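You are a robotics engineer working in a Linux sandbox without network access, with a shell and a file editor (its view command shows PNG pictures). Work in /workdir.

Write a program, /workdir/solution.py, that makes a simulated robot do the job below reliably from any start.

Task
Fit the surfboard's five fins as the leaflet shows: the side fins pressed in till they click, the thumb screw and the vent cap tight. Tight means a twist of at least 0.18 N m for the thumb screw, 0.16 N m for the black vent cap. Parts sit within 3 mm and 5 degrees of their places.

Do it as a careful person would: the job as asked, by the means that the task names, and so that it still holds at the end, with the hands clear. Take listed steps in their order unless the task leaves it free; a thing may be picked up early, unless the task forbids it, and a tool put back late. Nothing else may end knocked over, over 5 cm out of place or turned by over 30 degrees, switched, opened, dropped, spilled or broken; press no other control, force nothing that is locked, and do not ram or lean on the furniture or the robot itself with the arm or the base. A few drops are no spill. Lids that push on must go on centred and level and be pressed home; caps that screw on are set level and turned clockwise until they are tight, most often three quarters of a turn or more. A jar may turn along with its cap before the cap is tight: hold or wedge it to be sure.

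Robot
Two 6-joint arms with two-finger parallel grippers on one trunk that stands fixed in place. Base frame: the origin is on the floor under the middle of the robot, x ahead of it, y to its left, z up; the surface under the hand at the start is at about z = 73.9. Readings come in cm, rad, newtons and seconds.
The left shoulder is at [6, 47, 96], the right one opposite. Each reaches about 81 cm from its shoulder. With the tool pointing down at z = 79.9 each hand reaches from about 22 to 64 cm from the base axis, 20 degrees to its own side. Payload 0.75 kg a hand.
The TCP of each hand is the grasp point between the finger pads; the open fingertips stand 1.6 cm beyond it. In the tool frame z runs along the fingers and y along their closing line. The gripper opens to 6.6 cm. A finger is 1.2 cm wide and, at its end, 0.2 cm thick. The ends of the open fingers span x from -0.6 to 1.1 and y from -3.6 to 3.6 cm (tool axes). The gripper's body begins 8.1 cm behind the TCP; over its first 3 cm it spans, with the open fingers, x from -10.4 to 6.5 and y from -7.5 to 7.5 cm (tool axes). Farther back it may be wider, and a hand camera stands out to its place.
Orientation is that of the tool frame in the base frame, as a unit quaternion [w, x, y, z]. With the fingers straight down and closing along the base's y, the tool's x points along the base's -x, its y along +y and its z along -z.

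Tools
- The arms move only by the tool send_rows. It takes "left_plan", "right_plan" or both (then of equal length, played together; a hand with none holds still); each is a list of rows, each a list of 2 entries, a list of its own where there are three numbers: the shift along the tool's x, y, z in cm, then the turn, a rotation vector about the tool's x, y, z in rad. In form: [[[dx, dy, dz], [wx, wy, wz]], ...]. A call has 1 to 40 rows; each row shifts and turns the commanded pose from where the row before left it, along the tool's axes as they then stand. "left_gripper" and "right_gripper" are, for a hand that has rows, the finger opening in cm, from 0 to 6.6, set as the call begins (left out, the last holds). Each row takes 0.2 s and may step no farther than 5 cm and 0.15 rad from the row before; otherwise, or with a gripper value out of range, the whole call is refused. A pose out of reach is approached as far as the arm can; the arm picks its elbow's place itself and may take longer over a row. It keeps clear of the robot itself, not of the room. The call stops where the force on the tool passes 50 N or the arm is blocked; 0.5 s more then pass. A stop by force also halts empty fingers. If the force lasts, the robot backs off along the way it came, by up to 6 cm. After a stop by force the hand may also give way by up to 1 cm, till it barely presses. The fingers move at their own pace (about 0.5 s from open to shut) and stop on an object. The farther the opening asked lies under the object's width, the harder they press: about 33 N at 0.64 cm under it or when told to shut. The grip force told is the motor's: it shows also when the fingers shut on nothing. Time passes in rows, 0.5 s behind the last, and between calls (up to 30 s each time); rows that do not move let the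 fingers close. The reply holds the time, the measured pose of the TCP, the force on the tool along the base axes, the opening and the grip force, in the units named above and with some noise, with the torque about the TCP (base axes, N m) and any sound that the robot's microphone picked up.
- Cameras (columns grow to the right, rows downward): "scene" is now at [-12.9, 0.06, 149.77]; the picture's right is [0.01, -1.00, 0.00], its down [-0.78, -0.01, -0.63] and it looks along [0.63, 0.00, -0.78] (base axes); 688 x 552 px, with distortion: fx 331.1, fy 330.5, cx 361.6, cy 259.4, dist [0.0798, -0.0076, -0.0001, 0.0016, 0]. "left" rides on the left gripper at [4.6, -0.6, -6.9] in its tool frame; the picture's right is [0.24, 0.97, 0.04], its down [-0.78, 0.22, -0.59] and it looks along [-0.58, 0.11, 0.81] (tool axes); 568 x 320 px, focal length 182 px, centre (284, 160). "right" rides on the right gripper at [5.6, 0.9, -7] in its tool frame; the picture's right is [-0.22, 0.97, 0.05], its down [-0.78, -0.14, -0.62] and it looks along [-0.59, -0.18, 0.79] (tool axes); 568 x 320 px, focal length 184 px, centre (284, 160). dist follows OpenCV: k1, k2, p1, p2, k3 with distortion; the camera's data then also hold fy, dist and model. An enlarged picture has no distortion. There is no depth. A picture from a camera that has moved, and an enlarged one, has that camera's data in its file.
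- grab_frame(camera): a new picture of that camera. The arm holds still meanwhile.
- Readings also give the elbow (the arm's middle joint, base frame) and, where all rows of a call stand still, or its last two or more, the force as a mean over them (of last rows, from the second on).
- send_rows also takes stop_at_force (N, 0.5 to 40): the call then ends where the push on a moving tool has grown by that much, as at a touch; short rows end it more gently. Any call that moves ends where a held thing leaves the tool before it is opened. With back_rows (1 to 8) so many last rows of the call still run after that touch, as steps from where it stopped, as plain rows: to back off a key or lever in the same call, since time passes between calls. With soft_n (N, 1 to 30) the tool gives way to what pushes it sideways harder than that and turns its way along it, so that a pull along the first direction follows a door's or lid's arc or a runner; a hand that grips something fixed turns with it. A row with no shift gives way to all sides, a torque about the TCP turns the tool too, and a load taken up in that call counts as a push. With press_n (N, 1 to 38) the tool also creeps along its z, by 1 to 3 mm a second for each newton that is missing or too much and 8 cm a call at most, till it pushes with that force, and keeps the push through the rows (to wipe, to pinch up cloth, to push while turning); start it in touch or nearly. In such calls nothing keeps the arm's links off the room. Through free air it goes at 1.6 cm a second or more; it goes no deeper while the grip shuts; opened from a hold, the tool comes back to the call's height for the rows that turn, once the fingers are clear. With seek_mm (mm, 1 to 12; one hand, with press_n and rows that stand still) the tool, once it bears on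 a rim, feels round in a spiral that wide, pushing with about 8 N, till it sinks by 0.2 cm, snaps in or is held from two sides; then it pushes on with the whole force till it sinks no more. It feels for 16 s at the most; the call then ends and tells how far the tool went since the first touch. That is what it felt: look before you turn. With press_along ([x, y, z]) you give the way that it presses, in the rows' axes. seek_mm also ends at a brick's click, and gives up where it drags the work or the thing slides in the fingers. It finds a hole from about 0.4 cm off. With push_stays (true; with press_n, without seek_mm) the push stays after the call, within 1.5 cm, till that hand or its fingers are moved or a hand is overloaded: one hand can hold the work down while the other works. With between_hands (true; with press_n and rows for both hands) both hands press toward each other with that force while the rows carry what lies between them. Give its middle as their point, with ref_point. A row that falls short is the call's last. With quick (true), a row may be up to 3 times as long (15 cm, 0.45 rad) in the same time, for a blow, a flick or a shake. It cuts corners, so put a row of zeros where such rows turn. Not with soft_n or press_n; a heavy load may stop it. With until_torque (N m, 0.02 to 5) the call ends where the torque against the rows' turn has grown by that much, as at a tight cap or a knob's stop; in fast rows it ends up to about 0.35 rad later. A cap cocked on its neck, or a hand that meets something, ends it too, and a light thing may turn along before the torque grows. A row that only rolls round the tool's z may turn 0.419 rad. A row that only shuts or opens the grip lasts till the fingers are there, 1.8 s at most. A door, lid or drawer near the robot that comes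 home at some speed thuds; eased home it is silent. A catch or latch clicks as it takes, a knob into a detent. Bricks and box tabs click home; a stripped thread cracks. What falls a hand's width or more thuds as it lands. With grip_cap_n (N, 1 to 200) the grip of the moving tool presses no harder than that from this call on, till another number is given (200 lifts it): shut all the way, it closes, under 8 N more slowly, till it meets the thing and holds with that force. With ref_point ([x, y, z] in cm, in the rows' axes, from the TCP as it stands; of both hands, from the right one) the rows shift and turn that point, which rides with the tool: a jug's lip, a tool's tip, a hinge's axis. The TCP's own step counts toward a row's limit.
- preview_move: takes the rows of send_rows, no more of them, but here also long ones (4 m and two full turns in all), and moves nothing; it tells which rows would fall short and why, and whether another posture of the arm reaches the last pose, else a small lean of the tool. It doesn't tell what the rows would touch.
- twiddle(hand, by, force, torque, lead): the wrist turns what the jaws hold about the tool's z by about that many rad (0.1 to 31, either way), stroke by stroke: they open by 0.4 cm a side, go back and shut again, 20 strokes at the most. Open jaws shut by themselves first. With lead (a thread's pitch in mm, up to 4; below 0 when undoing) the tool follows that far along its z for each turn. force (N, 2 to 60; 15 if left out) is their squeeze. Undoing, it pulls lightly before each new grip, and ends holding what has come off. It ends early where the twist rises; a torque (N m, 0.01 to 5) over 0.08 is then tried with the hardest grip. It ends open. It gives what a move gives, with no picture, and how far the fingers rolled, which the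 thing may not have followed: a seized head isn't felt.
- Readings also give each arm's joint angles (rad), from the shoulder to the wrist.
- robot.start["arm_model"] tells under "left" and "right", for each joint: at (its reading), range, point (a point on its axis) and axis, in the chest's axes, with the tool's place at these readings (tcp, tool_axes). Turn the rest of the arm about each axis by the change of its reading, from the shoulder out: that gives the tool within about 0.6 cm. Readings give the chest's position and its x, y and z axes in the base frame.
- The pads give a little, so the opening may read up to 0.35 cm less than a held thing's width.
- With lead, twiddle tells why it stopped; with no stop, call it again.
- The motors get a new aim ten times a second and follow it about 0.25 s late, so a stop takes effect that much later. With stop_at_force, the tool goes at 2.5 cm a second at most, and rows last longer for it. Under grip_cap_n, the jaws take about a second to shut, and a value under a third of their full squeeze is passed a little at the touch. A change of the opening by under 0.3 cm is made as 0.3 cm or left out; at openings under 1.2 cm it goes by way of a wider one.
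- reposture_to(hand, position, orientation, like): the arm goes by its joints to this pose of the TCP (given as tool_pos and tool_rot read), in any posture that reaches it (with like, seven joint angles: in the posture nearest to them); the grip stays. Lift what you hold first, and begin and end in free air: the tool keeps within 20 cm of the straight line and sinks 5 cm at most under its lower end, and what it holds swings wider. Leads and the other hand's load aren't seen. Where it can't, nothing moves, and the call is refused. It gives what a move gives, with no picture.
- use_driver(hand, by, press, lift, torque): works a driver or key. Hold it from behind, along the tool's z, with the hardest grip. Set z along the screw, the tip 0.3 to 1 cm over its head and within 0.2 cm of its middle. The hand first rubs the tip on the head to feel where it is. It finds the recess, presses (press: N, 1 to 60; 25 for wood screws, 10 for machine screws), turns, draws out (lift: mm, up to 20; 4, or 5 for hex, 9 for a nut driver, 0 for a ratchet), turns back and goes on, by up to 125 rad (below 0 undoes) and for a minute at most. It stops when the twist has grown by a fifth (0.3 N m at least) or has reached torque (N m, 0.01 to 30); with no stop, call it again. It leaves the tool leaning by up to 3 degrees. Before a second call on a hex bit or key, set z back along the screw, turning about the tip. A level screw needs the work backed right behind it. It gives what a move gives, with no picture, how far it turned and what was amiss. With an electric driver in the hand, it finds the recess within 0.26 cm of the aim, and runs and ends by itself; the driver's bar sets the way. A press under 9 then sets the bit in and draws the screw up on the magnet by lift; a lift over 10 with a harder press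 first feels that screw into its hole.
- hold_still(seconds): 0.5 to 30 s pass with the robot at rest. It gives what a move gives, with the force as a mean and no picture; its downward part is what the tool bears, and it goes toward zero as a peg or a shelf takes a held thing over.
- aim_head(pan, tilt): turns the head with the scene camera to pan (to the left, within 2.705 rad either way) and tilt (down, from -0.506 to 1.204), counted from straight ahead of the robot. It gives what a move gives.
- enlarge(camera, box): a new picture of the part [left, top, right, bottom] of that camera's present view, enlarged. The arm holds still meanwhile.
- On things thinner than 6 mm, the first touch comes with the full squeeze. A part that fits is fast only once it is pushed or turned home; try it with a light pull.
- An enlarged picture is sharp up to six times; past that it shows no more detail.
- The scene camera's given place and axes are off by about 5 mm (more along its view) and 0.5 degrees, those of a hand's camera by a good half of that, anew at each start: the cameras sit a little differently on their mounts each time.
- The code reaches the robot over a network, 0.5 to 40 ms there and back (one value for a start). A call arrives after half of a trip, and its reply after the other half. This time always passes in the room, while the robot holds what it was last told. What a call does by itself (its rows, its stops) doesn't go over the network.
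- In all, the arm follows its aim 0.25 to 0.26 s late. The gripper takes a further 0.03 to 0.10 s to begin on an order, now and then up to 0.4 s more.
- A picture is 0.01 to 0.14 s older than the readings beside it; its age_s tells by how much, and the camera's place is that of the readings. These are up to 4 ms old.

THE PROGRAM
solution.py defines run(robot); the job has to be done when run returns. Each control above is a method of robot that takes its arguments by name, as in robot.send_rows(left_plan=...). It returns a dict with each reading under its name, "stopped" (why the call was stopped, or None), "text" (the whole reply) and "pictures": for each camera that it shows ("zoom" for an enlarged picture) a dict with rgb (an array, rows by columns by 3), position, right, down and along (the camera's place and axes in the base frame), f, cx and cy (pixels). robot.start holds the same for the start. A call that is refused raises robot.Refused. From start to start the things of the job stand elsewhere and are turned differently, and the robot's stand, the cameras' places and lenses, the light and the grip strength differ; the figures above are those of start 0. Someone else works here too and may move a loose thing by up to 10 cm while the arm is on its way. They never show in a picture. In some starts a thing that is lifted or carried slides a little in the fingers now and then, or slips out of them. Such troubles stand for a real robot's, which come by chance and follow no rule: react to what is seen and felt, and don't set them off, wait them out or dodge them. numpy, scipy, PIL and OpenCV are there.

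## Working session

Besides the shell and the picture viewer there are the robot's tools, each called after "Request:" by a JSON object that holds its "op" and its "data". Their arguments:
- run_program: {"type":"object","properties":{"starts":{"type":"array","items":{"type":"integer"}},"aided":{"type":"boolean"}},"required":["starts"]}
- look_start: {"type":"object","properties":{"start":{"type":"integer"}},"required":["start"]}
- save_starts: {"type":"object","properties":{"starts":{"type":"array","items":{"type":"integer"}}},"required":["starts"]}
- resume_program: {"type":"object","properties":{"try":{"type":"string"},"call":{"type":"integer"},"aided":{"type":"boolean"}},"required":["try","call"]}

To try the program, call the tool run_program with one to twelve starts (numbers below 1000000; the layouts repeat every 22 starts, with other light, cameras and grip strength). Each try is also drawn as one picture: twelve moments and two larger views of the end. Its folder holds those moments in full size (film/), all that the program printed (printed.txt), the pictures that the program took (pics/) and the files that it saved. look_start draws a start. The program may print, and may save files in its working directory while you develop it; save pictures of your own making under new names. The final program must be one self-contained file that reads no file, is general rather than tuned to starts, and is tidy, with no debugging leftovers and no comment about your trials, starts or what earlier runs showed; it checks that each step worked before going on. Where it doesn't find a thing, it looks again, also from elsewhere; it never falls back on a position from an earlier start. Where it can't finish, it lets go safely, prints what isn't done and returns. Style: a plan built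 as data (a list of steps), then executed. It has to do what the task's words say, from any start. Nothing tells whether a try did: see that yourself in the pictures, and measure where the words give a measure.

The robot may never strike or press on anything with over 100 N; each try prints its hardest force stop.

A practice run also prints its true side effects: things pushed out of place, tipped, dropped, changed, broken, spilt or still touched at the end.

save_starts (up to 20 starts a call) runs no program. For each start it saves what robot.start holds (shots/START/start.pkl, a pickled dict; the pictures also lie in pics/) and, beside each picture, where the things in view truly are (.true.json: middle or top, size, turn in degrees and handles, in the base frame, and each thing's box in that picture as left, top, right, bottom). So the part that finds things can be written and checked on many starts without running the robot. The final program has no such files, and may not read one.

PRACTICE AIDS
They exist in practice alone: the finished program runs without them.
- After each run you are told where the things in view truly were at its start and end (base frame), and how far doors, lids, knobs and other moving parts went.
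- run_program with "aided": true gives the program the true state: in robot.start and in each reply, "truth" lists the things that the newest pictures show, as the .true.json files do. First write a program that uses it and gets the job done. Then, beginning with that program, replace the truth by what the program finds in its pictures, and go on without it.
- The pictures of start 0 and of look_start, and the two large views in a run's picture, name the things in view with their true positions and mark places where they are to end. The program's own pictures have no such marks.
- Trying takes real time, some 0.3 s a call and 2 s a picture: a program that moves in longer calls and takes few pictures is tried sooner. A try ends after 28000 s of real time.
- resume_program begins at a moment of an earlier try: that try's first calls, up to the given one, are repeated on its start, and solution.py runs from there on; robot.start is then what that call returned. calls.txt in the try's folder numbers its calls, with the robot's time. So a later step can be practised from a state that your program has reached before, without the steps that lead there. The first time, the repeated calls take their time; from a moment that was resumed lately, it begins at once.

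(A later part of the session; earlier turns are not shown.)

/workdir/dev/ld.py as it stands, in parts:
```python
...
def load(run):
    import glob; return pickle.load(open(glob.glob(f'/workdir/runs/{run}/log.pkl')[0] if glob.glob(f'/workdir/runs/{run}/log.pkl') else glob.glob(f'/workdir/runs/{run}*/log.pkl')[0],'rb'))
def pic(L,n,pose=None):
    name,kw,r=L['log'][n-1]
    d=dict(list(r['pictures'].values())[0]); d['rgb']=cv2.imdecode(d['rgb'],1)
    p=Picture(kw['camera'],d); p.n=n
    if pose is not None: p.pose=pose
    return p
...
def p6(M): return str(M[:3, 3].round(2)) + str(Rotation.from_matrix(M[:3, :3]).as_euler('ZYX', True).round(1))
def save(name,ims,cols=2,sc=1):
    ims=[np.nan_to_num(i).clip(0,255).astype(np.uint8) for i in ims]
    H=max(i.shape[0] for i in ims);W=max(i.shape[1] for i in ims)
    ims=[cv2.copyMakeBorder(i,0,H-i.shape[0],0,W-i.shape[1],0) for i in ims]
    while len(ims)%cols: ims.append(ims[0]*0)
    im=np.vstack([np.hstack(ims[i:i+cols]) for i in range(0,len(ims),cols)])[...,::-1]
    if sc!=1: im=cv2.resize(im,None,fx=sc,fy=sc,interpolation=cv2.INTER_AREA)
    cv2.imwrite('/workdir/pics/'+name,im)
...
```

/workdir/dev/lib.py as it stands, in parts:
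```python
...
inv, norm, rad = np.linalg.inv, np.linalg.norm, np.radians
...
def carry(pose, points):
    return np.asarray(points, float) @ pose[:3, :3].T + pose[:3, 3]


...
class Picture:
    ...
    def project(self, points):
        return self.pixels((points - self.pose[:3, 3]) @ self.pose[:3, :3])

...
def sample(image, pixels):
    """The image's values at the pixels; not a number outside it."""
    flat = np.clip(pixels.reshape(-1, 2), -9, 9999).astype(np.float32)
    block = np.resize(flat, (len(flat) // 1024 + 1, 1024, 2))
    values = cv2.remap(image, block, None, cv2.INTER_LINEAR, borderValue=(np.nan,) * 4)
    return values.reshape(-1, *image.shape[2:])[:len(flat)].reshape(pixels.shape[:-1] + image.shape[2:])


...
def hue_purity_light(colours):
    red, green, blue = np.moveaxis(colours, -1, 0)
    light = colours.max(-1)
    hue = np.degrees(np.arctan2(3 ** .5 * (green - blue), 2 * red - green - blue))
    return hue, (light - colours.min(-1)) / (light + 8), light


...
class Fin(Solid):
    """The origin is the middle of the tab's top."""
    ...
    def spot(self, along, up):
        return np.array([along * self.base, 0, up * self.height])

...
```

Request:
{"op": "run_program", "data": {"starts": [44,45,46,47,48,49,50,51,53,58], "aided": true}}

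```text
start 44: the program ran to its end; ended at 548 s after 328 calls; force stops 0; side effects: fin big b was dropped, not set down; picture: runs/034_start44/film.png
truly, at the start (base frame, cm): red centre fin middle [54.3, 4.2, 81.8], turned -90.0 degrees; orange fin middle [31.4, 2.2, 80.9], turned -90.0 degrees; orange fin middle [37.0, 2.2, 80.9], turned -90.0 degrees; yellow fin middle [42.6, 2.5, 79.6], turned -90.0 degrees; yellow fin middle [48.2, 2.5, 79.6], turned -90.0 degrees; thumb screw middle [29.5, -14.4, 76.4], turned -139.0 degrees; black vent cap middle [34.9, -12.8, 76.4], turned 54.0 degrees; screw holder middle [32.2, -13.6, 75.0], turned -73.0 degrees; fin holder middle [42.6, 3.4, 75.1], turned -90.0 degrees
truly, at the end (base frame, cm): red centre fin middle [40.0, 24.1, 82.9], turned -84.0 degrees; orange fin middle [31.3, 2.2, 80.9], turned -90.0 degrees; orange fin middle [37.1, 2.2, 81.5], turned -90.0 degrees; yellow fin middle [39.4, 24.2, 83.6], turned -132.0 degrees; yellow fin middle [58.9, 27.5, 85.8], turned -87.0 degrees; thumb screw middle [29.5, -14.4, 76.4], turned -139.0 degrees; black vent cap middle [34.9, -12.8, 76.4], turned 54.0 degrees; screw holder middle [32.2, -13.6, 75.0], turned -73.0 degrees

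start 45: the program ran to its end; ended at 514 s after 292 calls; force stops 0; side effects: fin small a on the floor; picture: runs/034_start45/film.png
truly, at the start (base frame, cm): red centre fin middle [54.8, -4.9, 81.4], turned -89.0 degrees; orange fin middle [31.9, -7.3, 80.4], turned -89.0 degrees; orange fin middle [37.5, -7.2, 80.4], turned -89.0 degrees; yellow fin middle [43.1, -6.8, 79.2], turned -89.0 degrees; yellow fin middle [48.8, -6.7, 79.2], turned -89.0 degrees; thumb screw middle [48.5, -23.2, 75.9], turned -1.0 degrees; black vent cap middle [53.1, -20.0, 75.9], turned 69.0 degrees; screw holder middle [50.8, -21.6, 74.6], turned -55.0 degrees; fin holder middle [43.1, -5.9, 74.7], turned -89.0 degrees; leaflet middle [75.5, -9.7, 87.3], turned -101.0 degrees
truly, at the end (base frame, cm): red centre fin middle [49.2, 17.3, 88.5], turned -88.0 degrees; orange fin middle [31.8, -7.3, 80.4], turned -89.0 degrees; orange fin middle [40.4, -14.5, 75.8], turned -131.0 degrees; yellow fin middle [-37.1, 32.6, -0.2], turned -71.0 degrees; yellow fin middle [48.8, -6.7, 79.2], turned -87.0 degrees; thumb screw middle [48.5, -23.2, 75.9], turned -1.0 degrees; black vent cap middle [53.1, -20.0, 75.9], turned 69.0 degrees; screw holder middle [50.8, -21.6, 74.6], turned -55.0 degrees

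start 46: the program ran to its end; ended at 461 s after 274 calls; force stops 1, the hardest at 50 N; side effects: fin small b was dropped, not set down; picture: runs/034_start46/film.png
truly, at the start (base frame, cm): red centre fin middle [60.5, -6.5, 82.2], turned -86.0 degrees; orange fin middle [37.5, -10.0, 81.2], turned -86.0 degrees; orange fin middle [43.2, -9.7, 81.2], turned -86.0 degrees; yellow fin middle [48.8, -9.0, 80.0], turned -87.0 degrees; yellow fin middle [54.5, -8.6, 80.0], turned -86.0 degrees; thumb screw middle [37.4, -24.3, 76.7], turned -58.0 degrees; black vent cap middle [42.7, -26.5, 76.7], turned -79.0 degrees; screw holder middle [40.1, -25.4, 75.4], turned -113.0 degrees; fin holder middle [48.7, -8.1, 75.5], turned -86.0 degrees
truly, at the end (base frame, cm): red centre fin middle [60.5, -6.5, 82.2], turned -86.0 degrees; orange fin middle [37.5, -10.0, 81.2], turned -86.0 degrees; orange fin middle [63.7, 34.3, 87.9], turned -89.0 degrees; yellow fin middle [48.7, -9.0, 80.0], turned -86.0 degrees; yellow fin middle [54.4, -8.6, 80.0], turned -86.0 degrees; thumb screw middle [37.4, -24.3, 76.7], turned -58.0 degrees; black vent cap middle [42.7, -26.5, 76.7], turned -79.0 degrees

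start 47: the program ran to its end; ended at 462 s after 267 calls; force stops 0; side effects: fin big b was dropped, not set down; picture: runs/034_start47/film.png
truly, at the start (base frame, cm): red centre fin middle [59.4, -8.5, 82.2], turned -94.0 degrees; orange fin middle [34.5, -8.8, 81.2], turned -94.0 degrees; orange fin middle [40.6, -9.2, 81.2], turned -94.0 degrees; yellow fin middle [46.6, -9.4, 79.8], turned -94.0 degrees; yellow fin middle [52.7, -9.8, 79.8], turned -94.0 degrees; thumb screw middle [32.6, -23.1, 76.3], turned -63.0 degrees; black vent cap middle [38.5, -24.4, 76.3], turned -124.0 degrees; fin holder middle [46.7, -8.4, 75.0], turned -94.0 degrees; screw holder middle [35.6, -23.7, 74.9], turned -102.0 degrees
truly, at the end (base frame, cm): red centre fin middle [59.4, -8.5, 83.1], turned -94.0 degrees; orange fin middle [34.6, -8.8, 81.2], turned -94.0 degrees; orange fin middle [40.6, -9.1, 81.2], turned -94.0 degrees; yellow fin middle [41.5, 19.4, 86.5], turned -93.0 degrees; yellow fin middle [52.7, -9.8, 79.8], turned -94.0 degrees; thumb screw middle [32.6, -23.1, 76.3], turned -63.0 degrees; black vent cap middle [38.5, -24.4, 76.3], turned -124.0 degrees; screw holder middle [35.6, -23.7, 74.9], turned -102.0 degrees

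start 48: the program ran to its end; ended at 313 s after 183 calls; force stops 1, the hardest at 56 N; side effects: fin holder was pushed out of place; picture: runs/034_start48/film.png
truly, at the start (base frame, cm): red centre fin middle [59.9, -1.1, 81.7], turned -70.0 degrees; orange fin middle [37.1, -11.6, 80.7], turned -70.0 degrees; orange fin middle [42.9, -9.5, 80.7], turned -70.0 degrees; yellow fin middle [48.5, -7.2, 79.3], turned -70.0 degrees; yellow fin middle [54.3, -5.1, 79.3], turned -70.0 degrees; thumb screw middle [42.1, -28.6, 75.7], turned -75.0 degrees; black vent cap middle [48.1, -29.6, 75.7], turned 87.0 degrees; screw holder middle [45.1, -29.1, 74.3], turned -100.0 degrees; fin holder middle [48.2, -6.2, 74.4], turned -70.0 degrees
truly, at the end (base frame, cm): red centre fin middle [58.7, 19.7, 83.0], turned -94.0 degrees; orange fin middle [28.4, -14.7, 80.6], turned -73.0 degrees; orange fin middle [35.3, -12.5, 80.7], turned -73.0 degrees; yellow fin middle [40.2, -10.6, 79.3], turned -73.0 degrees; yellow fin middle [43.6, -9.7, 78.9], turned -72.0 degrees; thumb screw middle [42.1, -28.6, 75.7], turned -75.0 degrees; black vent cap middle [48.1, -29.6, 75.7], turned 87.0 degrees
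<run_path>.Trouble: the right arm has met something

start 49: the program ran to its end; ended at 521 s after 318 calls; force stops 0; side effects: fin small b was dropped, not set down; picture: runs/034_start49/film.png
truly, at the start (base frame, cm): red centre fin middle [61.9, -7.4, 81.6], turned -106.0 degrees; orange fin middle [38.6, -2.8, 80.6], turned -107.0 degrees; orange fin middle [44.2, -4.5, 80.6], turned -106.0 degrees; yellow fin middle [49.8, -5.8, 79.3], turned -106.0 degrees; yellow fin middle [55.4, -7.4, 79.3], turned -106.0 degrees; thumb screw middle [36.1, -23.2, 75.9], turned 149.0 degrees; black vent cap middle [41.5, -25.2, 75.9], turned -148.0 degrees; screw holder middle [38.8, -24.2, 74.6], turned -110.0 degrees; fin holder middle [50.1, -4.8, 74.7], turned -106.0 degrees
truly, at the end (base frame, cm): red centre fin middle [49.8, 20.5, 87.7], turned -85.0 degrees; orange fin middle [36.8, 21.8, 82.4], turned -164.0 degrees; orange fin middle [80.9, 30.5, 73.7], turned -47.0 degrees; yellow fin middle [49.8, -5.8, 79.3], turned -106.0 degrees; yellow fin middle [55.4, -7.3, 79.3], turned -105.0 degrees; thumb screw middle [36.1, -23.2, 75.9], turned 149.0 degrees; black vent cap middle [41.5, -25.2, 75.9], turned -148.0 degrees; screw holder middle [38.8, -24.2, 74.6], turned -110.0 degrees

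start 50: the program ran to its end; ended at 443 s after 265 calls; force stops 0; side effects: fin small a was dropped, not set down; picture: runs/034_start50/film.png
truly, at the start (base frame, cm): red centre fin middle [61.5, -5.2, 83.9], turned -88.0 degrees; orange fin middle [35.7, -8.4, 82.8], turned -88.0 degrees; orange fin middle [42.1, -8.2, 82.8], turned -88.0 degrees; yellow fin middle [48.4, -7.6, 81.4], turned -88.0 degrees; yellow fin middle [54.7, -7.4, 81.4], turned -88.0 degrees; thumb screw middle [54.7, -26.0, 77.7], turned -73.0 degrees; black vent cap middle [60.6, -28.2, 77.7], turned -154.0 degrees; fin holder middle [48.4, -6.6, 76.4], turned -88.0 degrees; screw holder middle [57.6, -27.1, 76.2], turned -111.0 degrees
truly, at the end (base frame, cm): red centre fin middle [59.2, -6.1, 84.8], turned -89.0 degrees; orange fin middle [32.3, -8.7, 82.8], turned -89.0 degrees; orange fin middle [39.8, -8.6, 82.8], turned -89.0 degrees; yellow fin middle [46.1, -8.1, 81.4], turned -89.0 degrees; yellow fin middle [49.8, -8.9, 78.1], turned -65.0 degrees; thumb screw middle [54.7, -26.0, 77.7], turned -73.0 degrees; black vent cap middle [60.6, -28.2, 77.7], turned -154.0 degrees

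start 51: the program ran to its end; ended at 529 s after 310 calls; force stops 0; side effects: fin big a on the floor; picture: runs/034_start51/film.png
truly, at the start (base frame, cm): red centre fin middle [60.4, -10.6, 82.7], turned -106.0 degrees; orange fin middle [36.2, -6.1, 81.6], turned -106.0 degrees; orange fin middle [42.0, -7.7, 81.6], turned -106.0 degrees; yellow fin middle [47.8, -9.0, 80.3], turned -106.0 degrees; yellow fin middle [53.6, -10.7, 80.3], turned -106.0 degrees; thumb screw middle [47.2, -23.7, 76.8], turned 169.0 degrees; black vent cap middle [53.1, -24.8, 76.8], turned 167.0 degrees; fin holder middle [48.1, -8.1, 75.5], turned -106.0 degrees; screw holder middle [50.2, -24.2, 75.4], turned -101.0 degrees
truly, at the end (base frame, cm): red centre fin middle [51.6, 16.3, 89.9], turned -90.0 degrees; orange fin middle [-14.8, 59.7, 0.5], turned -175.0 degrees; orange fin middle [59.3, 24.1, 83.5], turned -31.0 degrees; yellow fin middle [50.3, -11.5, 77.1], turned -133.0 degrees; yellow fin middle [54.4, -10.9, 80.3], turned -106.0 degrees; thumb screw middle [47.2, -23.7, 76.8], turned 169.0 degrees; black vent cap middle [53.1, -24.8, 76.8], turned 167.0 degrees; screw holder middle [50.2, -24.2, 75.4], turned -101.0 degrees

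start 53: the program ran to its end; ended at 488 s after 301 calls; force stops 0; side effects: none; picture: runs/034_start53/film.png
truly, at the start (base frame, cm): red centre fin middle [55.2, -2.9, 82.1], turned -111.0 degrees; orange fin middle [31.8, 3.9, 81.1], turned -111.0 degrees; orange fin middle [37.4, 1.7, 81.1], turned -111.0 degrees; yellow fin middle [43.0, -0.1, 79.8], turned -111.0 degrees; yellow fin middle [48.5, -2.3, 79.8], turned -111.0 degrees; thumb screw middle [51.8, -26.5, 76.4], turned 115.0 degrees; black vent cap middle [56.6, -23.0, 76.4], turned 94.0 degrees; fin holder middle [43.4, 0.8, 75.1], turned -111.0 degrees; screw holder middle [54.2, -24.8, 75.0], turned -53.0 degrees
truly, at the end (base frame, cm): red centre fin middle [48.3, 21.6, 88.5], turned -84.0 degrees; orange fin middle [31.8, 3.9, 81.1], turned -111.0 degrees; orange fin middle [21.5, 26.2, 74.1], turned 179.0 degrees; yellow fin middle [37.4, 17.4, 86.5], turned -84.0 degrees; yellow fin middle [49.2, -2.6, 79.8], turned -111.0 degrees; thumb screw middle [51.8, -26.5, 76.4], turned 115.0 degrees; black vent cap middle [56.6, -23.0, 76.4], turned 94.0 degrees; screw holder middle [54.2, -24.8, 75.0], turned -53.0 degrees

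start 58: the program ran to its end; ended at 527 s after 301 calls; force stops 0; side effects: none; picture: runs/034_start58/film.png
truly, at the start (base frame, cm): red centre fin middle [57.8, 0.0, 83.2], turned -74.0 degrees; orange fin middle [35.5, -8.6, 82.2], turned -74.0 degrees; orange fin middle [41.1, -7.0, 82.2], turned -74.0 degrees; yellow fin middle [46.7, -5.1, 80.9], turned -74.0 degrees; yellow fin middle [52.3, -3.4, 80.9], turned -74.0 degrees; thumb screw middle [42.4, -24.3, 77.5], turned 21.0 degrees; black vent cap middle [48.1, -25.7, 77.5], turned -1.0 degrees; screw holder middle [45.3, -25.0, 76.1], turned -104.0 degrees; fin holder middle [46.4, -4.1, 76.2], turned -74.0 degrees; leaflet middle [76.3, -12.9, 88.4], turned -92.0 degrees
truly, at the end (base frame, cm): red centre fin middle [53.0, -22.0, 75.7], turned -1.0 degrees; orange fin middle [31.4, -9.9, 82.2], turned -75.0 degrees; orange fin middle [70.3, 23.4, 75.3], turned -34.0 degrees; yellow fin middle [42.8, -6.7, 80.9], turned -76.0 degrees; yellow fin middle [44.0, 18.8, 84.0], turned -91.0 degrees; thumb screw middle [42.4, -24.3, 77.5], turned 21.0 degrees; black vent cap middle [48.1, -25.7, 77.5], turned -1.0 degrees; screw holder middle [45.3, -25.0, 76.1], turned -104.0 degrees
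```

```bash
cd /workdir; for m in lift descent; do grep -H "^DROP.*$m" runs/034*/out.txt | sed 's/runs.034_start//; s/.out.txt:DROP//; s/moved //; s/ '$m'//' | cut -c1-100; echo; done; grep -H -E "TROUBLE|stopped" runs/034*/out.txt | cut -c10-150
```

```text
44 far front 4.91 [ 0.39 -1.48 7.13] at [37.1 2.2] yaw -0.20 tilt 10
44 near front 2.30 [ 0.17 -1.52 6.53] at [31.3 2.2] yaw -0.11 tilt 0
45 far rear 3.81 [ 0.12 -0.71 5.64] at [48.8 -6.7] yaw 2.27 tilt 0
45 far front 4.03 [-5.38 -1.14 6.84] at [31.9 -7.4] yaw -0.08 tilt 0
45 near front 2.19 [ 0.11 -1.07 6.84] at [31.8 -7.3] yaw 1.57 tilt 0
46 centre 2.93 [-0.09 1.66 8.24] at [60.5 -6.5] yaw 0.31 tilt 0
46 far rear 5.22 [ 0.05 -0.09 6.04] at [54.4 -8.6] yaw 1.60 tilt 0
46 near rear 5.10 [-0.18 -0.29 6.04] at [48.7 -9. ] yaw 0.87 tilt 0
47 centre 2.05 [0.23 3.65 9.51] at [59.4 -8.5] yaw 0.21 tilt 7
47 far rear 6.31 [-0.25 -0.1 6.21] at [52.7 -9.8] yaw 0.08 tilt 0
47 far front 3.96 [-0.39 -0.71 7.61] at [40.6 -9.3] yaw 0.81 tilt 0
47 near front 5.29 [-0.11 -0.35 7.61] at [40.6 -9.1] yaw 0.07 tilt 0
49 far rear 6.19 [-0.52 0.03 6.23] at [55.4 -7.3] yaw 1.48 tilt 0
49 near rear 5.72 [-0.32 -0.38 6.23] at [49.8 -5.8] yaw 0.64 tilt 0
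50 centre 6.81 [-0.34 1.23 10.16] at [59.2 -7.5] yaw -0.82 tilt 7
50 far rear 4.43 [-4.16 -2.13 6.16] at [49. -8.] yaw -0.12 tilt 46
50 near rear 3.76 [-0.38 -1.99 6.56] at [46.1 -8.1] yaw 0.03 tilt 0
50 far front 6.22 [-0.5 -2.18 7.96] at [39.7 -8.5] yaw -0.34 tilt 0
50 near front 2.55 [-0.19 -2.26 7.96] at [39.8 -8.6] yaw -0.39 tilt 0
51 far rear 3.65 [-0.79 -1.39 6.16] at [ 53.5 -10.7] yaw -0.82 tilt 0
51 near rear 6.31 [ 1.88 -3.71 2.96] at [ 50.3 -11.5] yaw -27.90 tilt 90
53 far rear 2.73 [-0.13 -0.96 5.98] at [49.2 -2.6] yaw -0.24 tilt 11
53 far front 2.59 [-0.88 -1.02 8.68] at [36.3 -1.1] yaw 0.45 tilt 0
58 centre 5.12 [ -1.55 -13.47 0.28] at [ 53. -22.] yaw 74.74 tilt 89
58 far rear 2.36 [ 1.17 -0.93 5.48] at [48.5 -5.3] yaw 0.49 tilt 0
58 near front 2.58 [ 1.11 -1.16 6.78] at [31.4 -9.9] yaw 1.07 tilt 0

44 centre 4.88 [-7.76 0.11 8.63] at [40. 24.1] yaw 2.47 tilt 90
44 far rear 7.57 [ 0.96 -1.16 11.43] at [58.9 27.5] yaw -0.31 tilt 0
44 near rear 7.02 [ 2.32 -3.37 9.23] at [39.4 24.2] yaw -45.34 tilt 89
45 centre 4.72 [ 0.16 -2.55 14.94] at [49.2 17.3] yaw -0.24 tilt 67
45 near rear 4.02 [ 10.72 -30.41 5.64] at [48.8 -6.7] yaw 0.58 tilt 0
46 far front 4.16 [-0.35 -0.84 13.94] at [63.7 34.3] yaw 0.32 tilt 11
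47 near rear 5.13 [-0.16 -0.15 12.91] at [41.5 19.4] yaw -0.39 tilt 0
48 centre 6.31 [8.36 4.44 9.9 ] at [58.7 19.7] yaw -1.63 tilt 89
49 far front 7.22 [17.61 -6.73 0.63] at [80.9 30.5] yaw 38.83 tilt 90
49 near front 5.71 [ 2.49 -13.36 9.33] at [36.8 21.8] yaw -78.04 tilt 90
51 far front 4.54 [-7.03 -9.05 9.36] at [59.3 24.1] yaw 58.21 tilt 90
51 near front 5.72 [23.26 -8.79 9.36] at [59.3 24.1] yaw 58.66 tilt 90
53 near rear 5.12 [ 0.2 -6.11 12.68] at [37.4 17.4] yaw -0.22 tilt 75
58 near rear 5.37 [ 5.7 -1.77 8.58] at [44. 18.8] yaw -0.25 tilt 90
58 far front 6.22 [ 6.55 -9.18 -0.12] at [70.3 23.4] yaw 56.10 tilt 90

start46/out.txt:#265 send_rows ['the right upper arm leant on something, up to 67 N', 'hardest press of base, trunk or arm so far: 64 N', 'st
start46/out.txt:TROUBLE near front the right arm has met something
start48/out.txt:#174 send_rows ['the right upper arm leant on something, up to 69 N', 'hardest press of base, trunk or arm so far: 69 N', 'st
start48/out.txt:TROUBLE far rear the right arm has met something
start48/out.txt:#183 send_rows ['hardest press of base, trunk or arm so far: 69 N', 'stops so far: 2, the hardest at 56 N', 'stopped in row 1
start48/out.txt:Traceback (most recent call last): File "solution.py", line 1612, in run a.move(hand,grip=6.6); pics.append(r.look(a.side,box
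start53/out.txt:#293 send_rows ["left hand out of reach, approached as far as the arm can: row 18 (row 18: the arm would meet the robot's bod
start53/out.txt:TROUBLE near front the left arm has met something
```

```bash
cd /workdir/dev && python - <<'E'
from ld import *
np.set_printoptions(precision=2)
L=load('033_start38')
for n in range(1038,1071):
    name,kw,rep=L['log'][n-1]
    if name=='send_rows':
        w,x,y,z=rep['left_tool_rot']; R=Rotation.from_quat([x,y,z,w]).as_matrix(); p=np.array(kw['left_plan'])
        print(n,len(p),R@p[:,0].sum(0),rep['left_tool_pos'],np.array(rep['left_joint angles'])[[0,1,3]]*1000//1,np.round(rep['left_contact_force']))
    else: print(n,[t['centre'] for t in rep['truth'] if 'orange' in t['name']])
for i in (268,269): b=L['fits'][i]['bodies']; print(p6(inv(b[1][4])@b[0][3]),p6(inv(b[1][4])@b[0][4]),np.array([-17.5,15])*b[1][2])
E
grep -B3 -m1 'upper arm' ../runs/034_start46/out.txt | cut -c1-200; sed -n '262,266p' ../runs/034_start46/calls.txt; sed -n '170,175p' ../runs/034_start48/calls.txt
```

```text
1038 3 [ 0.17  0.6  -0.71] [65.68, 32.18, 90.87] [  72. 1049.  457.] [-6. -0. -1.]
1039 3 [ 0.   -0.36  1.41] [65.56, 32.03, 90.33] [  75. 1045.  478.] [11. -0. -1.]
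1040 2 [0.01 0.25 0.61] [65.52, 32.17, 90.85] [  73. 1030.  494.] [12. -1. -1.]
1041 1 [-0.07 -0.04 -0.04] [65.42, 32.09, 90.8] [  75. 1020.  510.] [13. -1. -1.]
1042 1 [-0.2   0.07 -1.73] [65.43, 32.24, 90.98] [  72. 1022.  504.] [-9.  1. -2.]
1043 2 [-0.11 -0.27 -0.55] [65.4, 32.2, 90.44] [  73. 1031.  503.] [-8.  1. -1.]
1044 [[32.5, -5.3, 81.8], [65.0, 31.0, 90.2]]
1045 [[32.5, -5.3, 81.8], [65.0, 31.0, 90.2]]
1046 3 [ 0.14 -0.17  1.33] [65.36, 31.75, 89.97] [  80. 1018.  548.] [10. -1. -1.]
1047 2 [0.08 0.44 0.02] [65.44, 32.16, 89.98] [  73. 1006.  565.] [ 8. -1. -2.]
1048 1 [-0.22 -0.27 -1.6 ] [65.48, 32.22, 90.13] [  72. 1018.  541.] [-8.  2. -2.]
1049 1 [ 0.08 -0.05  1.54] [65.45, 32.05, 90.02] [  75. 1018.  541.] [ 9. -0. -1.]
1050 1 [0.08 0.02 0.26] [65.57, 32.1, 90.16] [  75. 1014.  545.] [12. -1. -1.]
1051 1 [-0.23 -0.05 -0.13] [65.23, 32.07, 90.04] [  75. 1000.  578.] [ 2. -1. -2.]
1052 3 [ 0.22  0.   -1.15] [65.64, 32.04, 90.71] [  75. 1006.  545.] [-10.   1.  -1.]
1053 3 [-0.31  0.05 -0.87] [65.3, 31.97, 89.8] [  75. 1016.  555.] [-2.  1. -0.]
1054 1 [0.35 0.24 2.32] [65.48, 32.03, 90.19] [  75. 1012.  550.] [12. -0. -1.]
1055 1 [-0.21  0.05 -1.9 ] [65.49, 32.09, 90.25] [  75. 1012.  548.] [-9.  0. -2.]
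1056 1 [-0.16 -0.03 -0.33] [65.43, 32.07, 90.08] [  75. 1016.  546.] [-6. -0.  0.]
1057 3 [ 0.28 -0.06  1.76] [65.51, 32.05, 89.77] [  75. 1012.  562.] [12. -1. -1.]
1058 3 [-0.23  0.06 -2.14] [65.47, 32.05, 89.54] [  73. 1012.  574.] [-4.  1.  3.]
1059 3 [-0.16 -0.23 -0.24] [65.45, 32.06, 89.55] [  75. 1010.  574.] [-9.  0.  0.]
1060 3 [-0.09  0.07 -0.48] [65.45, 32.06, 89.54] [  73. 1012.  571.] [-2. -0.  3.]
1061 3 [-0.    0.06 -0.5 ] [65.53, 32.06, 89.53] [  73. 1018.  560.] [-5.  1.  7.]
1062 3 [ 0.35 -0.14  3.51] [65.48, 32.07, 89.85] [  75. 1014.  559.] [11. -1. -1.]
1063 1 [-0.16  0.03 -0.16] [65.33, 32.08, 90.01] [  75. 1004.  567.] [-2.  0. -3.]
1064 1 [-0.03  0.18 -1.67] [65.49, 32.06, 89.92] [  75. 1020.  541.] [-1.  0. -0.]
1065 1 [0.09 0.07 1.37] [65.34, 32.09, 89.56] [  75. 1012.  571.] [13. -0. -1.]
1066 1 [0.06 0.01 0.35] [65.44, 32.1, 90.22] [  75. 1006.  557.] [ 0. -1. -2.]
1067 2 [-0.27 -0.02 -1.86] [65.33, 32.03, 89.43] [  75. 1012.  576.] [ 8. -1.  2.]
1068 2 [0.08 0.09 0.4 ] [65.37, 32.11, 90.1] [  73. 1006.  562.] [-9.  0. -1.]
1069 3 [-0.   -0.29 -0.  ] [65.4, 32.24, 90.07] [  73. 1008.  560.] [-5.  1. -0.]
1070 3 [-0.21  0.02 -0.72] [65.29, 32.27, 89.49] [  73. 1012.  571.] [-10.   1.  -1.]
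[-16.8   14.45   3.32][ 0.2 -0.2 -0.1] [-16.5   14.24   2.94][ 0.1 -0.  -0.2] [-16.76  14.37]
[-16.87  14.35   2.02][ 0.4  0.2 -0.4] [-16.93  14.27   2.12][-0.   0.1 -0.7] [-16.76  14.37]
DROP near rear lift 5.10 moved [-0.18 -0.29 6.04] at [48.7 -9. ] yaw 0.87 tilt 0
#226 send_rows ['right hand out of reach, approached as far as the arm can: row 18 (row 18: the arm is stretched; short by 1.1 cm and 0.035 rad)']
DROP far front descent 4.16 moved [-0.35 -0.84 13.94] at [63.7 34.3] yaw 0.32 tilt 11
#265 send_rows ['the right upper arm leant on something, up to 67 N', 'hardest press of base, trunk or arm so far: 64 N', 'stops so far: 1, the hardest at 50 N', 'stopped in row 7 (right hand): the fo
262 433.9 s send_rows
263 439.4 s send_rows
264 439.4 s enlarge
265 441.4 s send_rows
266 442.5 s send_rows
170 275.4 s send_rows
171 282.2 s send_rows
172 287.5 s send_rows
173 287.5 s enlarge
174 289.7 s send_rows
175 290.8 s send_rows
```

```bash
cd /workdir/dev && python - <<'E'
from ld import *
np.set_printoptions(precision=2)
for run,ns in (('034_start46',(262,263,265,266)),('034_start48',(171,172,174)),('034_start53',(292,293))):
  L=load(run); s='left' if '53' in run else 'right'
  for n in ns:
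    name,kw,rep=L['log'][n-1]
    print(n,len(kw.get(s+'_plan',[])),rep[s+'_tool_pos'],rep[s+'_joint angles'],rep[s+'_elbow'])
  print([l for l in rep['text'].split('\n') if 'stopped' in l or 'reach' in l])
print(L['start']['arm_model']['right']['range'])
E
```

```text
262 0 [30.15, -40.15, 108.42] [0.227, -0.382, 0.0, 1.876, 0.063, 1.606, 0.258] [0.5, -48.32, 126.09]
263 25 [26.08, -22.95, 101.84] [0.86, -0.553, 0.0, 2.382, 0.04, 0.602, 2.939] [-1.0, -55.08, 124.69]
265 7 [18.83, -32.46, 98.61] [0.866, -0.911, 0.0, 2.581, -0.019, 0.97, 2.932] [-7.01, -62.29, 119.1]
266 0 [18.43, -31.78, 98.8] [0.864, -0.911, 0.0, 2.58, 0.026, 0.958, 2.937] [-7.01, -62.29, 119.1]
[]
171 0 [29.55, -40.99, 108.66] [0.23, -0.398, 0.0, 1.881, 0.024, 1.632, 0.291] [-0.0, -48.4, 126.0]
172 24 [30.46, -23.32, 101.54] [0.775, -0.45, 0.0, 2.325, -0.017, 0.548, 2.951] [0.5, -52.39, 125.61]
174 8 [21.46, -33.58, 99.59] [0.777, -0.915, 0.0, 2.573, -0.08, 0.918, 2.974] [-8.31, -61.08, 118.98]
['stopped in row 8 (right hand): the arm was blocked (upper arm on something outside); the commanded pose is now the measured one']Traceback (most recent call last):
  File "<stdin>", line 7, in <module>
KeyError: 'left_tool_pos'
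```

```bash
cd /workdir/dev && python - <<'E'
from ld import *
import glob
np.set_printoptions(precision=2)
for s in ('left','right'):
  Q=[]
  for run in ('033_start5','033_start12','033_start25','033_start39','033_start28'):
    L=load(run); Q+=[rep[s+'_joint angles'] for _,_,rep in L['log'] if s+'_joint angles' in rep]
  print(np.min(Q,0),np.max(Q,0))
print(np.array(L['start']['arm_model']['right']['range']).T)
ims=[]
for d in sorted(glob.glob('../runs/034*')):
    L=load(d.split('/')[-1])
    for D in pickle.load(open(d+'/drops.pkl','rb')):
        if D['truth']['tilt']>20 and len(ims)<24:
            ims+=[cv2.resize(pic(L,D['pics'][0][0]).rgb,(399,320)),pic(L,D['pics'][2 if D['mode']=='descent' else 3][0]).rgb[:,84:483]]
save('a.png',ims,6,.55)
E
```

```text
[-0.43 -0.42  0.    0.4  -0.15  0.74 -2.89] [0.94 1.1  0.   2.4  1.05 1.89 2.88]
[-0.29 -0.4   0.    0.45 -2.1   0.31 -1.39] [1.11 1.07 0.   2.4  2.17 2.05 2.79]
[[-3.05 -1.82  0.    0.03 -3.05 -1.83 -3.05]
 [ 3.05  1.22  0.    3.11  3.05  2.2   3.05]]
```

View /workdir/pics/a.png

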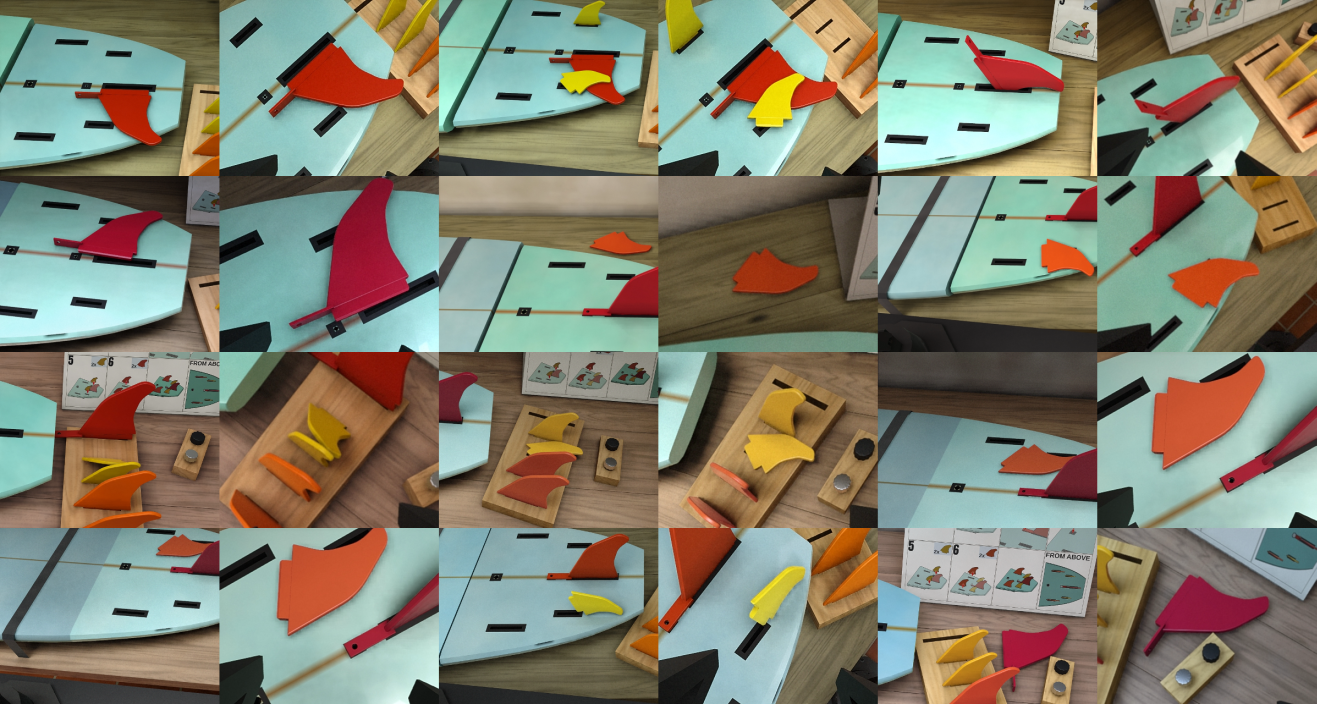

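```bash
cd /workdir/dev && cat > h1.py <<'E'
from ld import *
import glob,sys,collections
for d in sorted(glob.glob('../runs/03[34]*')):
    L=load(d.split('/')[-1]); C=collections.defaultdict(list)
    for f in L['fits']:
        b=f['bodies'][0]
        if b[0]=='Fin' and max(b[6].values())>.6:
            sh=Fin(b[1].strip('!'),b[2])
            for n,cam,_,pose in f['pics']:
                if len(C[sh.name,cam[0]])<6:
                    p=pic(L,n,pose); c=np.nanmedian(sample(p.rgb,p.project(carry(b[4],[sh.spot(*s) for s in ((.3,.65),(.2,.7),(.3,.5),(.2,.3),(.5,.87))]))),0); C[sh.name,cam[0]].append(hue_purity_light(c))
    print(d[-2:],' | '.join(' '.join('%d/%.1f'%tuple(np.nanmedian(C[n,c],0)[:2]) if C[n,c] else '-' for c in 'slr') for n in ('red','orange','yellow')))
E
python h1.py 2>&1 | grep -v Warn
```

```text
11 4/0.9 5/0.7 15/0.8 | 16/1.0 21/0.8 25/0.8 | 44/1.0 49/0.9 45/0.9
12 10/0.9 14/0.5 8/0.7 | 26/0.9 28/0.6 24/0.7 | 54/0.9 50/0.6 43/0.7
25 6/0.8 10/0.6 4/0.6 | 22/0.9 29/0.7 23/0.7 | 48/0.9 48/0.8 46/0.8
26 2/0.8 22/0.6 18/0.6 | 16/0.8 22/0.6 27/0.6 | 40/0.8 49/0.6 39/0.7
28 -5/0.8 7/0.5 0/0.6 | 10/0.8 18/0.7 15/0.7 | 42/0.9 45/0.8 37/0.8
30 7/0.9 13/0.4 6/0.7 | 22/0.9 19/0.6 23/0.7 | 48/0.9 47/0.6 50/0.8
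32 8/0.9 28/0.5 21/0.7 | 21/1.0 27/0.7 28/0.8 | 45/1.0 55/0.7 44/0.8
35 8/0.9 - 16/0.7 | 24/1.0 - 25/0.8 | - - -
37 7/0.9 7/0.7 15/0.7 | 22/1.0 - - | 52/1.0 48/0.8 43/0.8
38 12/0.9 25/0.6 19/0.7 | 25/0.9 25/0.8 25/0.8 | 50/0.9 53/0.7 41/0.8
39 -2/0.8 11/0.3 -7/0.5 | 14/0.8 15/0.6 11/0.5 | 46/0.8 40/0.6 34/0.6
t5 5/0.9 11/0.8 17/0.7 | 19/1.0 27/0.9 27/0.8 | 46/0.9 52/0.9 48/0.8
44 9/0.9 6/0.6 17/0.7 | 24/0.9 - 25/0.7 | 53/0.9 48/0.9 48/0.7
45 1/0.9 4/0.7 13/0.7 | 17/0.9 - 23/0.7 | 45/1.0 46/0.9 41/0.8
46 6/0.9 - 16/0.6 | 19/0.9 19/0.7 25/0.7 | 45/0.9 - 33/0.8
47 0/0.9 - 5/0.6 | 14/1.0 - 16/0.8 | 41/1.0 47/0.8 32/0.8
48 -7/0.8 -6/0.7 14/0.6 | 9/0.8 - 17/0.6 | 40/0.9 - 38/0.6
49 0/0.9 -7/0.7 4/0.5 | 13/0.9 9/0.7 14/0.7 | 42/1.0 - 37/0.7
50 5/0.9 - 14/0.7 | 19/1.0 - 23/0.9 | 48/1.0 - 45/0.9
51 -6/0.8 10/0.6 2/0.5 | 9/0.7 17/0.6 18/0.6 | 40/0.8 - 41/0.7
53 13/0.9 7/0.7 12/0.6 | 29/0.9 25/0.8 29/0.7 | 55/0.9 47/0.8 53/0.8
58 -10/0.8 - 8/0.5 | 8/0.7 15/0.6 21/0.6 | 40/0.8 45/0.7 43/0.6
```

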